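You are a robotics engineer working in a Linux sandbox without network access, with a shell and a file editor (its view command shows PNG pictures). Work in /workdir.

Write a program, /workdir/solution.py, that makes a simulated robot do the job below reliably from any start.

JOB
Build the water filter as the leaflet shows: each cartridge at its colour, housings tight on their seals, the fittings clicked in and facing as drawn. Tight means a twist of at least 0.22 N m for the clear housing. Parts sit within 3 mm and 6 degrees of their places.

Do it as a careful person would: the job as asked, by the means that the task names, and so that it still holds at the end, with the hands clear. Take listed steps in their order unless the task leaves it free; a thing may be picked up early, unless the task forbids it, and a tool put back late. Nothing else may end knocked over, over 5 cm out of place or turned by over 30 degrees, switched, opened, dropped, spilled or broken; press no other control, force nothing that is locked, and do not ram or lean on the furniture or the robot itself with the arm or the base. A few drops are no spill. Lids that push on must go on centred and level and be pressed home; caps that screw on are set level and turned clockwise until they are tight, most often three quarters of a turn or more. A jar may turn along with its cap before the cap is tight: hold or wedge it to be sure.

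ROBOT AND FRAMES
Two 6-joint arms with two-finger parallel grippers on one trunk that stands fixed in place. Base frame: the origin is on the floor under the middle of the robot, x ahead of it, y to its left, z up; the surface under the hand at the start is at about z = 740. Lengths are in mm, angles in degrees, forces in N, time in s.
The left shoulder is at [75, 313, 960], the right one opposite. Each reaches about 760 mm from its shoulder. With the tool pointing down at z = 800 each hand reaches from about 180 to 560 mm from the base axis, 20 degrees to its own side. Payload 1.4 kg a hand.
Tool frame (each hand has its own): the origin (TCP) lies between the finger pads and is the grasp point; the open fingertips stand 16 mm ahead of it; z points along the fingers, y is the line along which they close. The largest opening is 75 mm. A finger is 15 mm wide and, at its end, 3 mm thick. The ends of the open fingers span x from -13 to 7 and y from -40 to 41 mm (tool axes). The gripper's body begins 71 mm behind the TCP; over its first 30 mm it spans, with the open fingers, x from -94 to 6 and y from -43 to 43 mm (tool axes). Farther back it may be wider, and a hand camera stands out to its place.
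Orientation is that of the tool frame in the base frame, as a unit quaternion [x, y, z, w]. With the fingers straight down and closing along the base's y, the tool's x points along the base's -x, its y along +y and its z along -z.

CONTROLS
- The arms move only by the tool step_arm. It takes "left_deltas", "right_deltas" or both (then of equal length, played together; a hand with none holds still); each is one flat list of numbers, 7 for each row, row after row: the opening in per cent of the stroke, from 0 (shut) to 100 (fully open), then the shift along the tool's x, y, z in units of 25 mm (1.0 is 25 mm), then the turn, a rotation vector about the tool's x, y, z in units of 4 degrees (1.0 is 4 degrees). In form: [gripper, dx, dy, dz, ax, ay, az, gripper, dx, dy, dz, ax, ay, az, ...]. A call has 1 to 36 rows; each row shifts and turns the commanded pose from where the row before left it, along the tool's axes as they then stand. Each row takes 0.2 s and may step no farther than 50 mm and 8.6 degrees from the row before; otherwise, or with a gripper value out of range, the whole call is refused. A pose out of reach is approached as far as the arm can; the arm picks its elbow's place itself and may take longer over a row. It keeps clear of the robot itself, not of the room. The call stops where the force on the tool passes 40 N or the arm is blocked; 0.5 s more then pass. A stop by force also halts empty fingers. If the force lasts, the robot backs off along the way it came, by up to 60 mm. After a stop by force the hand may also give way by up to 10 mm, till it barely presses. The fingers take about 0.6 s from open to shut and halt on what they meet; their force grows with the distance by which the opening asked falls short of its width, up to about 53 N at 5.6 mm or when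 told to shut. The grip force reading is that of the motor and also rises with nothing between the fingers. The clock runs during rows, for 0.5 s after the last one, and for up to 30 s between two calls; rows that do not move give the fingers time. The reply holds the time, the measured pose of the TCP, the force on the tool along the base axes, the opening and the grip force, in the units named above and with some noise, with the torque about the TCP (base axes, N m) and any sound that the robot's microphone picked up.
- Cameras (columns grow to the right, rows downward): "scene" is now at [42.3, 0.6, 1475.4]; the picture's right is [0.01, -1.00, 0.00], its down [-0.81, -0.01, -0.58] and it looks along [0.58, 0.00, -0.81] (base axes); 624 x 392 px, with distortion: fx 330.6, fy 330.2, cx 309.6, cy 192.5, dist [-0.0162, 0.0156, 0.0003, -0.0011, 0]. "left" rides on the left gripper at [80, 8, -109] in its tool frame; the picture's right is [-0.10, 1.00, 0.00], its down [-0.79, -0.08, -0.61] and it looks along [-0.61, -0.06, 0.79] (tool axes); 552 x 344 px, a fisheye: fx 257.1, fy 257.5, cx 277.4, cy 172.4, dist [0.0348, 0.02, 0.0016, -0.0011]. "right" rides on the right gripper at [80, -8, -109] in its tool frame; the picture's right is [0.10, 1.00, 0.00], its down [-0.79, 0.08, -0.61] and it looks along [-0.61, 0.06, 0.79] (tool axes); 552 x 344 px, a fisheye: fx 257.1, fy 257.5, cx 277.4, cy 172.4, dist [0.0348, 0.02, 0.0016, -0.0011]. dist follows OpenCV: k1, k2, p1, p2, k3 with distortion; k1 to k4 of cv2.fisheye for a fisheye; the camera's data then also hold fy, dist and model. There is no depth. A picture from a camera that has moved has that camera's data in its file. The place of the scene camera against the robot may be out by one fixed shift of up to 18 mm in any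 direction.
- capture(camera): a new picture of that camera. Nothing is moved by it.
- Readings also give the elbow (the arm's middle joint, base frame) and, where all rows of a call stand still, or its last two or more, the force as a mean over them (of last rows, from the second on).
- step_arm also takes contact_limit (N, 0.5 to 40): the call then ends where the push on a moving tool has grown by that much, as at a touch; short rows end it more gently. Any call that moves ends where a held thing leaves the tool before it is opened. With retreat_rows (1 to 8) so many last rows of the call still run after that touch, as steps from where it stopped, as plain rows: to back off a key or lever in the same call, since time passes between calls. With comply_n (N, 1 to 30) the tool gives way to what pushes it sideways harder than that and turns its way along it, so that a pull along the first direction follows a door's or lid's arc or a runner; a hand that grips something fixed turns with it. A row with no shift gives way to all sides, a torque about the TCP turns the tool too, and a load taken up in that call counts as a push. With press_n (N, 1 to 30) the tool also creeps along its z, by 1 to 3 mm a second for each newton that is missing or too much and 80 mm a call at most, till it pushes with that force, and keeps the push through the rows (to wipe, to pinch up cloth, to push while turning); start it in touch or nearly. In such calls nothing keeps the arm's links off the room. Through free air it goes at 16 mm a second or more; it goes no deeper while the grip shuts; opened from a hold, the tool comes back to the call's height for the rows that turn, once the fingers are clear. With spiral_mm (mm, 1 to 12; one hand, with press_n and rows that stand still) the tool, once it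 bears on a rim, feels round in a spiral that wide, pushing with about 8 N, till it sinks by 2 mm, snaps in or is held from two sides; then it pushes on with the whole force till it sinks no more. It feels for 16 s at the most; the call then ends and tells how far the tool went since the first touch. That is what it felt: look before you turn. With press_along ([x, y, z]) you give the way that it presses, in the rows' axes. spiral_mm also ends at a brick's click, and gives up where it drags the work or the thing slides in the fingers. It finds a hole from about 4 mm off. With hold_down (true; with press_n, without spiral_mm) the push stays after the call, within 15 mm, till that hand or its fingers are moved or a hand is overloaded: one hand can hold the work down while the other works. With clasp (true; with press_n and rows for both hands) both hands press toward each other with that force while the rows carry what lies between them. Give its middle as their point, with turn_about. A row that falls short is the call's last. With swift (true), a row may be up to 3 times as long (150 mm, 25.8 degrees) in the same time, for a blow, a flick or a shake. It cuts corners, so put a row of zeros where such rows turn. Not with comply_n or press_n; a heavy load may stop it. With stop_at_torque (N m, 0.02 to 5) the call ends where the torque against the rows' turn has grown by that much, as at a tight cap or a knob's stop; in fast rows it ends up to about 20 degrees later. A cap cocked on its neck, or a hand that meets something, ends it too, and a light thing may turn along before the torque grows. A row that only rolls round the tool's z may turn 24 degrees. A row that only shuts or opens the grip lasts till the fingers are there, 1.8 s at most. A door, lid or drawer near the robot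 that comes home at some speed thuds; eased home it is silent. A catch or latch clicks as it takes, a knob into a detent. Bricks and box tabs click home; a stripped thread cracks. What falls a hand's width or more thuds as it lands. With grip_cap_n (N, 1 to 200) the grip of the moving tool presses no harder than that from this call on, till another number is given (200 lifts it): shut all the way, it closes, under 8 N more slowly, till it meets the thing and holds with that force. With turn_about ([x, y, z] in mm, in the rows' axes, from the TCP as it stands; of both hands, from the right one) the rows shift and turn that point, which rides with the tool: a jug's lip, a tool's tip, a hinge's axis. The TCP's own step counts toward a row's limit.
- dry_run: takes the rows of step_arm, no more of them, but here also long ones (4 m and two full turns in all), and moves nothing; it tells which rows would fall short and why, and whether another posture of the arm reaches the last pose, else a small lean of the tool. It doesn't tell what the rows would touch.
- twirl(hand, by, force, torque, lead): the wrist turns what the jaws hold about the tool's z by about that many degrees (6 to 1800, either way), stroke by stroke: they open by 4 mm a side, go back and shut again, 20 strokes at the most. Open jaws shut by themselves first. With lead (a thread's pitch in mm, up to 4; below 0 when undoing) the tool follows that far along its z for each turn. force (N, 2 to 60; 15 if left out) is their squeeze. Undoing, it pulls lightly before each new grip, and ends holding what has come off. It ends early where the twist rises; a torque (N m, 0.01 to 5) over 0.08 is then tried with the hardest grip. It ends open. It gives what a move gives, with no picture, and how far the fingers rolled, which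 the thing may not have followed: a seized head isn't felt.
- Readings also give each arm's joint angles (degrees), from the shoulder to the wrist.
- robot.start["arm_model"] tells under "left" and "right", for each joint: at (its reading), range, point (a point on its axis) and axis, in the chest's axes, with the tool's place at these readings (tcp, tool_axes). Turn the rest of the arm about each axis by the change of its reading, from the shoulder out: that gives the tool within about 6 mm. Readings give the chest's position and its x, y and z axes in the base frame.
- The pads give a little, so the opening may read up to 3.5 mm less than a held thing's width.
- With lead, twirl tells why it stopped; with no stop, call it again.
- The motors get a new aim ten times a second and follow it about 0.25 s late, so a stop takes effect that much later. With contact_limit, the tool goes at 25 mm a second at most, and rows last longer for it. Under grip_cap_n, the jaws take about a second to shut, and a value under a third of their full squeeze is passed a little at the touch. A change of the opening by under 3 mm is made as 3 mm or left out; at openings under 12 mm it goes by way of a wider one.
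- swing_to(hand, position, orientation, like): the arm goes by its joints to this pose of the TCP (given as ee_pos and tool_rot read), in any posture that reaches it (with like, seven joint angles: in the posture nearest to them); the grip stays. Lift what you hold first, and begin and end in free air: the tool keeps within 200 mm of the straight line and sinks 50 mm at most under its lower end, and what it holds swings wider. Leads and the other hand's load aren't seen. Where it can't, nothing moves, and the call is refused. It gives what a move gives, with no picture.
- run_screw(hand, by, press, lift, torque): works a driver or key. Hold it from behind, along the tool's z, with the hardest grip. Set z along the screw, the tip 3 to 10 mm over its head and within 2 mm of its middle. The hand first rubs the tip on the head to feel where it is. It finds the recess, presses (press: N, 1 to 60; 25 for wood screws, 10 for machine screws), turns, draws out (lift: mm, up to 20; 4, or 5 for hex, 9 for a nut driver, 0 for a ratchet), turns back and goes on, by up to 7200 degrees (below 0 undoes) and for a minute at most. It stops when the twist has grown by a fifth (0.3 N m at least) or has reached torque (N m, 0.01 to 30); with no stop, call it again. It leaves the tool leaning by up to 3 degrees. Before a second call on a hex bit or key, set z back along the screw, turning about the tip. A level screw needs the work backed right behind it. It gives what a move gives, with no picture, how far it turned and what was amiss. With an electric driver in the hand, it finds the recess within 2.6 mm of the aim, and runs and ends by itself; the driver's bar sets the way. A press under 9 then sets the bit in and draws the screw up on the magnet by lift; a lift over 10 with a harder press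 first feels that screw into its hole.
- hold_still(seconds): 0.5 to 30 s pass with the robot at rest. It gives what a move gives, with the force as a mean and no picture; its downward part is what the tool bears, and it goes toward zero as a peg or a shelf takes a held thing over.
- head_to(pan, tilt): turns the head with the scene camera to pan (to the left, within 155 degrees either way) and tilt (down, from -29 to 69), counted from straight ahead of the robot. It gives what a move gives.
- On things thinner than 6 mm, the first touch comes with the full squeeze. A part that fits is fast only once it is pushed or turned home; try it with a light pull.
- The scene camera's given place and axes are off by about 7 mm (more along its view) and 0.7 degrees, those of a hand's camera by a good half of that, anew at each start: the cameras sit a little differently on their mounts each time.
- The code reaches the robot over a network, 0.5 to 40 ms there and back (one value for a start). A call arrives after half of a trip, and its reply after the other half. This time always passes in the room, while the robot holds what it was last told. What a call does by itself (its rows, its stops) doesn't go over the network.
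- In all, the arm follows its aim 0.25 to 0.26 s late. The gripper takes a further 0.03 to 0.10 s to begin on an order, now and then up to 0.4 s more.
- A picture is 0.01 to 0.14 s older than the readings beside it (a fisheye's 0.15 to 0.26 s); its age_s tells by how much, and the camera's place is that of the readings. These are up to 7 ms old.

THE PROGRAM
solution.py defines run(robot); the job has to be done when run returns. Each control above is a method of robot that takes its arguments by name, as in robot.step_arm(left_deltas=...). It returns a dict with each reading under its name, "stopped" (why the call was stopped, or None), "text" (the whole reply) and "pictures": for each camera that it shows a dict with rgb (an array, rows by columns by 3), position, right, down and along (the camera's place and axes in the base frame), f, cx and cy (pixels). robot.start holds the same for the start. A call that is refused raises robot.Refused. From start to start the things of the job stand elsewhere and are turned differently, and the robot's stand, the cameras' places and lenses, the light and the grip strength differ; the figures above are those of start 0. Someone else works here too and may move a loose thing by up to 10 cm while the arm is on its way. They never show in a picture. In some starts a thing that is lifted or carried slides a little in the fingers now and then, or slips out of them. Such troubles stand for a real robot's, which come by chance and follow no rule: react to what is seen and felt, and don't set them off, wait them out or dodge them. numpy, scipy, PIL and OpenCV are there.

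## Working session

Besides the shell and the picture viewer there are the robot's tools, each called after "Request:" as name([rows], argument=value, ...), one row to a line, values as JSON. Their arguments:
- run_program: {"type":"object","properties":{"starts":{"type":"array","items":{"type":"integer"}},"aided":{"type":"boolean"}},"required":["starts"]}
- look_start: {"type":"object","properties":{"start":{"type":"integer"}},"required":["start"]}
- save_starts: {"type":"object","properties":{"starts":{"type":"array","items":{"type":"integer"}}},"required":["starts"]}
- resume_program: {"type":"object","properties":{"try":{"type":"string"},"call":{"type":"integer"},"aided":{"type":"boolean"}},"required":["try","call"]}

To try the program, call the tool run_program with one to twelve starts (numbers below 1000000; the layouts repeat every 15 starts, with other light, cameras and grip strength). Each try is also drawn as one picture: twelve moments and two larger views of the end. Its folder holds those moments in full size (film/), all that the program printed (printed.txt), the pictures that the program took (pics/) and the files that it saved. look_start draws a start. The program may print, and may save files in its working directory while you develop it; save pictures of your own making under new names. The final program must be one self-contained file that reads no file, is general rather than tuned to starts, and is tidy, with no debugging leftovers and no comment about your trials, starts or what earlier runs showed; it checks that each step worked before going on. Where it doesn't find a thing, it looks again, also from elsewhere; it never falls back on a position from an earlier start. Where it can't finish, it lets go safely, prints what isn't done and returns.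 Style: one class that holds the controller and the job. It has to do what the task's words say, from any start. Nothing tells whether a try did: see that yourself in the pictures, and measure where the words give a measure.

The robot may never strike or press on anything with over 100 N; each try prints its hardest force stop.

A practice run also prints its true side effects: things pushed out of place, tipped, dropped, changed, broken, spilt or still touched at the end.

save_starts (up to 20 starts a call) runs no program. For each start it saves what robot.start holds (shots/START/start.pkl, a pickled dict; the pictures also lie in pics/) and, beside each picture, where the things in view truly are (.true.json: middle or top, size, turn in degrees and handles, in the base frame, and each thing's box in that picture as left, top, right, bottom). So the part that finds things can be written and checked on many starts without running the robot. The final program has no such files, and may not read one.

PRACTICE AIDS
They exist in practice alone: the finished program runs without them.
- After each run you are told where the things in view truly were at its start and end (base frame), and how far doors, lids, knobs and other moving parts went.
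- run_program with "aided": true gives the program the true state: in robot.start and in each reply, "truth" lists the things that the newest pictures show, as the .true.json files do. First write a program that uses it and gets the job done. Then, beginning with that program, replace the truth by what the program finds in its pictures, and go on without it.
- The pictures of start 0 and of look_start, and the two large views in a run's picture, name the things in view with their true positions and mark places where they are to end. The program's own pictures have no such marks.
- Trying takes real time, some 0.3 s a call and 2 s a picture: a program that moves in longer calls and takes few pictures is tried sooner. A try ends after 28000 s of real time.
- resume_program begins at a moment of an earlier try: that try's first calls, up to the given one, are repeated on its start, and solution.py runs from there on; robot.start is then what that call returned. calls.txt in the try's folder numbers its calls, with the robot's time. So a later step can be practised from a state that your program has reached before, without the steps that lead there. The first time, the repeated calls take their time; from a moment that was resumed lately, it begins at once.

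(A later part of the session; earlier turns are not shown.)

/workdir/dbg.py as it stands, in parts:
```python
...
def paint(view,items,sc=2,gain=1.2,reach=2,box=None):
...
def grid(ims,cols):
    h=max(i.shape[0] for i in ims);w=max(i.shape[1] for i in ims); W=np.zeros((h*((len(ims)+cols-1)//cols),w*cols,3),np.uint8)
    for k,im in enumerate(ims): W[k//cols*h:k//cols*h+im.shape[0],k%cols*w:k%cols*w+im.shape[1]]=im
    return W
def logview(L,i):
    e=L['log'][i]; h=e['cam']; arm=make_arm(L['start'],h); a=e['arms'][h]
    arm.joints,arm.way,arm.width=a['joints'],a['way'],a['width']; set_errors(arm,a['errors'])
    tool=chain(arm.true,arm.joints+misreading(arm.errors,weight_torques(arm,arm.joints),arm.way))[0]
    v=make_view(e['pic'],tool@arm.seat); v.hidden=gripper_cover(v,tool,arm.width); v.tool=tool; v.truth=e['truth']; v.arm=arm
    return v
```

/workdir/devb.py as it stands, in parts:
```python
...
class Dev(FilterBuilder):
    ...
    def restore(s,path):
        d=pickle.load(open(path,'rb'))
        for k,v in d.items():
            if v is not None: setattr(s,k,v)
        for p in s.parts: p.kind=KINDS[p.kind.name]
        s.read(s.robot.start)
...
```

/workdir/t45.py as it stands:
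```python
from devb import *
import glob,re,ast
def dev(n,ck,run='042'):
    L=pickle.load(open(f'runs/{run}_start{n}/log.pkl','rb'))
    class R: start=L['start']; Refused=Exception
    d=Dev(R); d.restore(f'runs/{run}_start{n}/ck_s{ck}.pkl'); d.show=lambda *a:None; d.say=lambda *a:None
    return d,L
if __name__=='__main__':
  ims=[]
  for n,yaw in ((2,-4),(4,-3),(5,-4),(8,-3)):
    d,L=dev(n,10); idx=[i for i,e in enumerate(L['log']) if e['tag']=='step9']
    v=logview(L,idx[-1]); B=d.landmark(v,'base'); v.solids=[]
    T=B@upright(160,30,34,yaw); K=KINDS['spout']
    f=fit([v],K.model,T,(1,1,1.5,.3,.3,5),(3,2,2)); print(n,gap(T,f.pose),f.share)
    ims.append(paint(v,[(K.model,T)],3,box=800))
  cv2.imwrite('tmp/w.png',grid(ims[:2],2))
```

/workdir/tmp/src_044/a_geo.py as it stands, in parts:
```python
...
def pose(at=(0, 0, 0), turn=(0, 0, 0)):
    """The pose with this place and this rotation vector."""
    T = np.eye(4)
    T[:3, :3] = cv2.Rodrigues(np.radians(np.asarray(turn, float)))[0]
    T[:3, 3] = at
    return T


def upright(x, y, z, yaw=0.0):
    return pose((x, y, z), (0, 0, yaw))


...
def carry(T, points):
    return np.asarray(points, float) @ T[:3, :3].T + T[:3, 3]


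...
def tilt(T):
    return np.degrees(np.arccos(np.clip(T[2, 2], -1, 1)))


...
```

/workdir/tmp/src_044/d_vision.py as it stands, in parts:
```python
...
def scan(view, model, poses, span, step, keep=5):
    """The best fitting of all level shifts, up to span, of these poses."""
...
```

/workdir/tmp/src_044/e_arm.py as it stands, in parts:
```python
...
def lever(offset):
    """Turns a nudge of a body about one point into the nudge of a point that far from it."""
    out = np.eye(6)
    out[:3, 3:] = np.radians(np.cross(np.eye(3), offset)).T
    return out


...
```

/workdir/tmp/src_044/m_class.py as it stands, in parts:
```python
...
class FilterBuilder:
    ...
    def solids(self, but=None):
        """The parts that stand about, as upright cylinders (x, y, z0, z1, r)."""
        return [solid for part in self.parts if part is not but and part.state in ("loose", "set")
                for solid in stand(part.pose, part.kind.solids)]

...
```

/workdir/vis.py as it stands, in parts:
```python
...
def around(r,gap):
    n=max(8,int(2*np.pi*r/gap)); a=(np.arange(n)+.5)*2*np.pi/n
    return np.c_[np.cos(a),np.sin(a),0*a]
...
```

View /workdir/tmp/w.png

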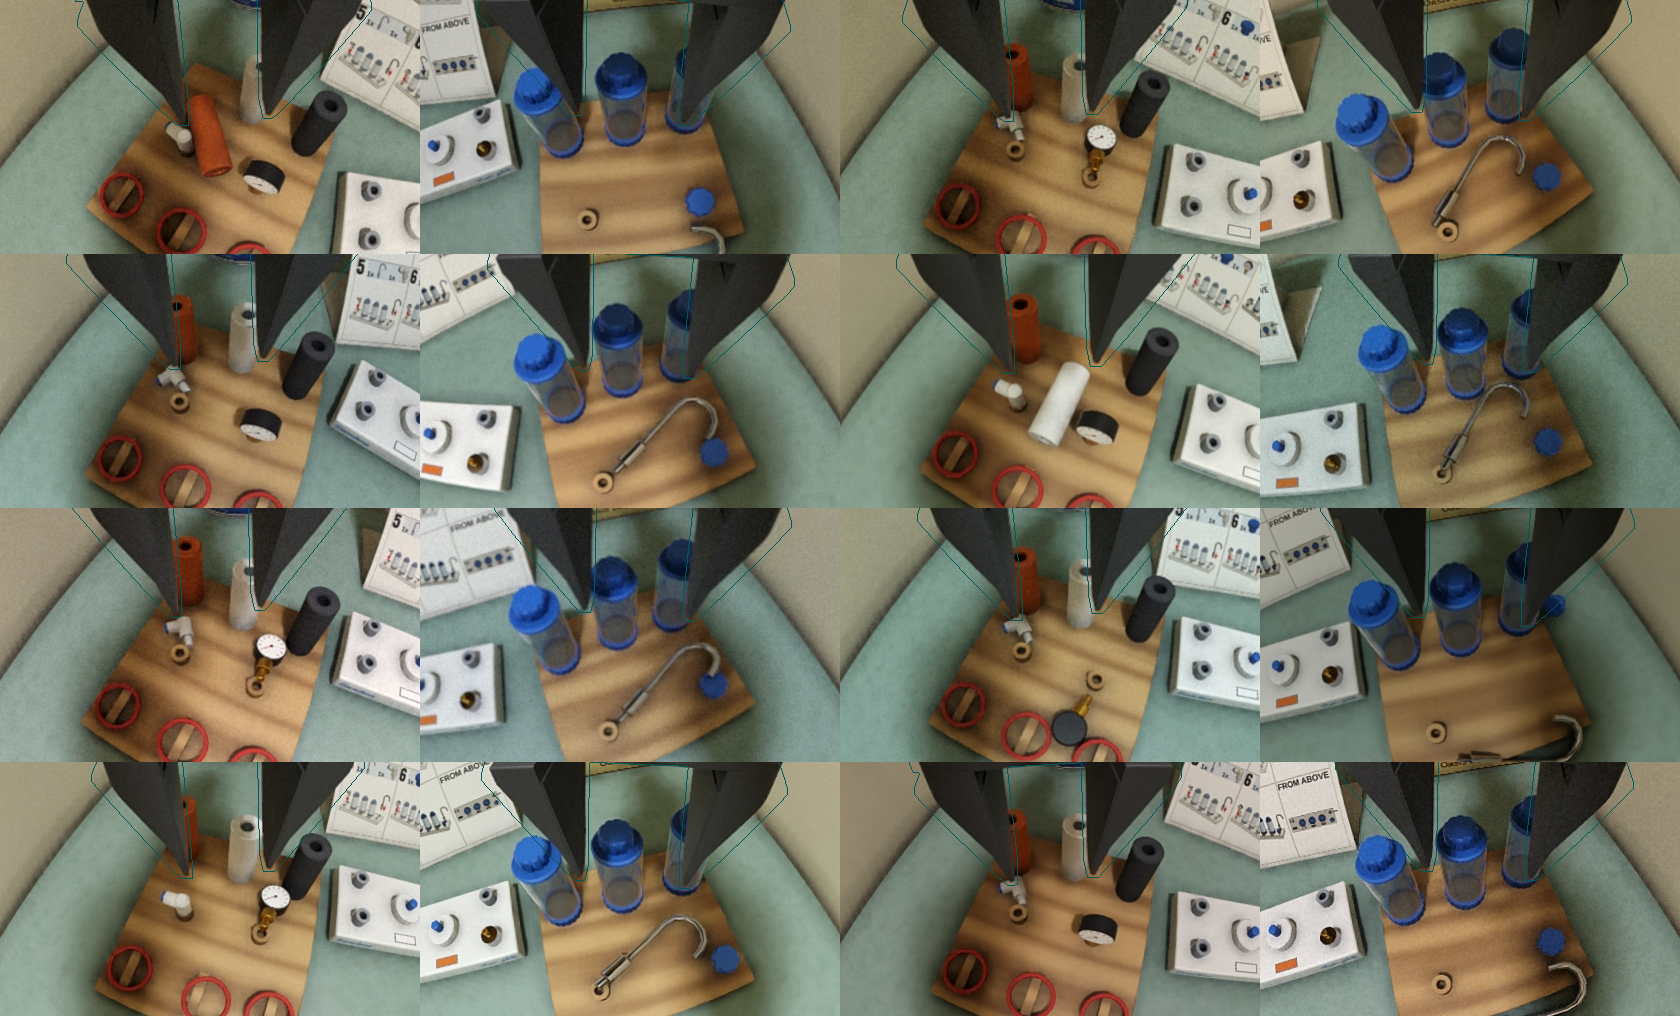

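```bash
cd /workdir && cat > t56.py <<'E'
from t45 import *
import time,sys
MID={'cartridge':(0,0,50),'housing':(0,0,67),'spout':(25.5,0,73.5),'elbow':(-8.5,0,22),'gauge':(0,0,33),'wheel':(0,0,12.5),'seal':(0,0,2)}
TN={'orange cartridge':'mineral','black cartridge':'carbon','white cartridge':'sediment'}
def load(n,k):
    L=pickle.load(open(f'runs/045_start{n}/log.pkl','rb'))
    class R: start=L['start']; Refused=Exception
    d=Dev(R); d.restore(f'runs/045_start{n}/ck_d{k}.pkl'); d.show=lambda *a:None; d.say=lambda *a:None
    T=[e for e in L['log'] if e['cam']=='scene' and e['tag']==f'drop{k}'][-1]['truth']
    V={h:[logview(L,i) for i,e in enumerate(L['log']) if e['tag']==f'seek{k}' and e['cam']==h] for h in ('left','right')}
    return d,T,V
def find(d,kind,views,around,span=130):
    model=np.r_[kind.model,kind.stem]; mid=np.array(MID[kind.name.split()[-1]]); r=kind.solids[0][4]
    size=2*np.linalg.norm(mid); n=int(np.clip(size/2.2,24,60))
    rolls={'wheel':(67,180)}.get(kind.name,(90,) if kind.round else (90,-90))
    poses=[upright(*around[:2,3],TABLE+9+r,yaw)@pose(turn=(roll,0,0))@pose(-mid) for roll in rolls for yaw in np.arange(0,360,360/n)]
    guesses=[T for v in views[::2] for T in scan(v,model,poses,span,3,25)]
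    out=[]
    for T in guesses:
        play=lever(T[:3,3]-carry(T,mid))*(4,4,5,6,6,6)
        out.append(fit(views,model,T,play@play.T,(6,4,3,2,2)))
    out.sort(key=lambda f:-f.hits*f.share)
    return out,mid
if __name__=='__main__':
  for n in map(int,sys.argv[1:]):
    d,T,V=load(n,1)
    for name,kind in KINDS.items():
        t=[t for t in T if TN.get(name,name) in t['name'] and 'board' not in t['name'] and t['tilt']>30]
        if not t and (name in('seal','housing') or (n+len(name))%4): continue
        views=V[kind.hand]; views=[views[i] for i in (4,3,5,0)]
        for v in views: v.solids=d.solids()
        t0=time.process_time(); out,mid=find(d,kind,views,d.things[kind.hand])
        c=np.array(t[0]['centre']) if t else np.zeros(3)
        good=[f for f in out if np.linalg.norm(carry(f.pose,mid)-c)<12]; bad=[f for f in out if np.linalg.norm(carry(f.pose,mid)-c)>=12]
        fm=lambda f:f'{f.share:.2f}/{f.count} tilt {tilt(f.pose):.0f} {(carry(f.pose,mid)-c).round()}'
        print(n,name,t[0]['tilt'] if t else 'ABSENT','| good',fm(good[0]) if good else None,'| bad',fm(bad[0]),round(time.process_time()-t0),flush=True)
E
(python t56.py 30 31 32 33 > tmp/a.txt 2>&1 &  python t56.py 34 35 36 37 > tmp/b.txt 2>&1; wait); cat tmp/a.txt tmp/b.txt
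```

```text
30 orange cartridge 90 | good 0.80/222 tilt 89 [ 7. -1. -0.] | bad 0.46/154 tilt 88 [-105. -133.  -23.] 7
30 spout 94 | good 0.38/260 tilt 91 [10. -3. -0.] | bad 0.32/443 tilt 95 [207. 117.   4.] 18
31 spout 93 | good 0.44/376 tilt 93 [-2. -2. -0.] | bad 0.33/418 tilt 93 [126. -91.   2.] 17
31 elbow 90 | good 0.62/302 tilt 97 [-1. -1.  1.] | bad 0.42/352 tilt 66 [15. 13. -5.] 8
31 gauge 102 | good 0.63/320 tilt 102 [-1. -2. -0.] | bad 0.54/286 tilt 80 [22.  6. -5.] 9
31 wheel ABSENT | good None | bad 0.57/266 tilt 49 [ 414. -428.  769.] 6
32 orange cartridge ABSENT | good None | bad 0.41/270 tilt 95 [556. 464. 766.] 7
32 spout 93 | good 0.40/366 tilt 96 [8. 8. 1.] | bad 0.40/371 tilt 80 [ 8. 13. -7.] 17
32 elbow 90 | good None | bad 0.64/299 tilt 101 [-12.  13.   2.] 8
33 white cartridge 90 | good 0.81/209 tilt 88 [ 1.  3. -1.] | bad 0.60/186 tilt 99 [105. -97. -10.] 7
33 black cartridge ABSENT | good None | bad 0.58/180 tilt 93 [567. 259. 761.] 8
33 spout 97 | good 0.44/390 tilt 99 [ 8. -1. -5.] | bad 0.46/391 tilt 87 [  7.   2. -11.] 19
34 spout 94 | good 0.40/378 tilt 95 [ 1.  5. -1.] | bad 0.44/373 tilt 84 [ 3. 10. -7.] 19
34 elbow 90 | good 0.33/371 tilt 66 [ 1.  4. -1.] | bad 0.57/312 tilt 102 [-12.   9.   1.] 7
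34 gauge 102 | good 0.46/334 tilt 100 [-10.   3.  -1.] | bad 0.62/311 tilt 102 [-10.   7.  -1.] 9
35 spout 102 | good 0.40/285 tilt 97 [-3.  1. -6.] | bad 0.35/485 tilt 91 [174. 155.  -8.] 17
35 elbow 90 | good 0.56/300 tilt 101 [-6.  4.  0.] | bad 0.40/340 tilt 77 [10. 21. -2.] 8
35 gauge 90 | good 0.41/295 tilt 86 [-9.  3.  2.] | bad 0.56/167 tilt 83 [146. -54.  -1.] 9
35 wheel 67 | good None | bad 0.38/211 tilt 83 [-16.  19.   9.] 7
36 orange cartridge ABSENT | good None | bad 0.62/142 tilt 88 [557. 434. 765.] 7
36 spout 98 | good 0.48/347 tilt 90 [ 4.  1. -3.] | bad 0.41/362 tilt 82 [  8.   2. -12.] 18
36 gauge 103 | good 0.67/284 tilt 101 [ 7. -2. -1.] | bad 0.59/254 tilt 83 [26.  7. -5.] 10
37 white cartridge ABSENT | good None | bad 0.58/298 tilt 89 [491. 202. 760.] 8
37 black cartridge ABSENT | good None | bad 0.43/297 tilt 91 [491. 202. 761.] 7
37 spout 90 | good 0.39/291 tilt 92 [-5. -7.  1.] | bad 0.32/453 tilt 83 [183. 151.   0.] 19
37 elbow 90 | good 0.68/302 tilt 105 [ 5. -7.  3.] | bad 0.47/338 tilt 82 [23.  9. -2.] 8
```

```bash
cd /workdir && cat > t57.py <<'E'
from t56 import *
ims=[]
for n,name in ((31,'spout'),(34,'spout'),(37,'elbow'),(35,'gauge')):
    d,T,V=load(n,1); kind=KINDS[name]; views=V[kind.hand]; views=[views[i] for i in (4,3,5,0)]
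    for v in views: v.solids=d.solids()
    out,mid=find(d,kind,views,d.things[kind.hand]); f=out[0]
    ims+=[paint(v,[(np.r_[kind.model,kind.stem],f.pose)],3 if name=='spout' else 6,box=400) for v in views]
cv2.imwrite('tmp/w.png',grid(ims,4))
E
python t57.py
```

```text
(no output)
```

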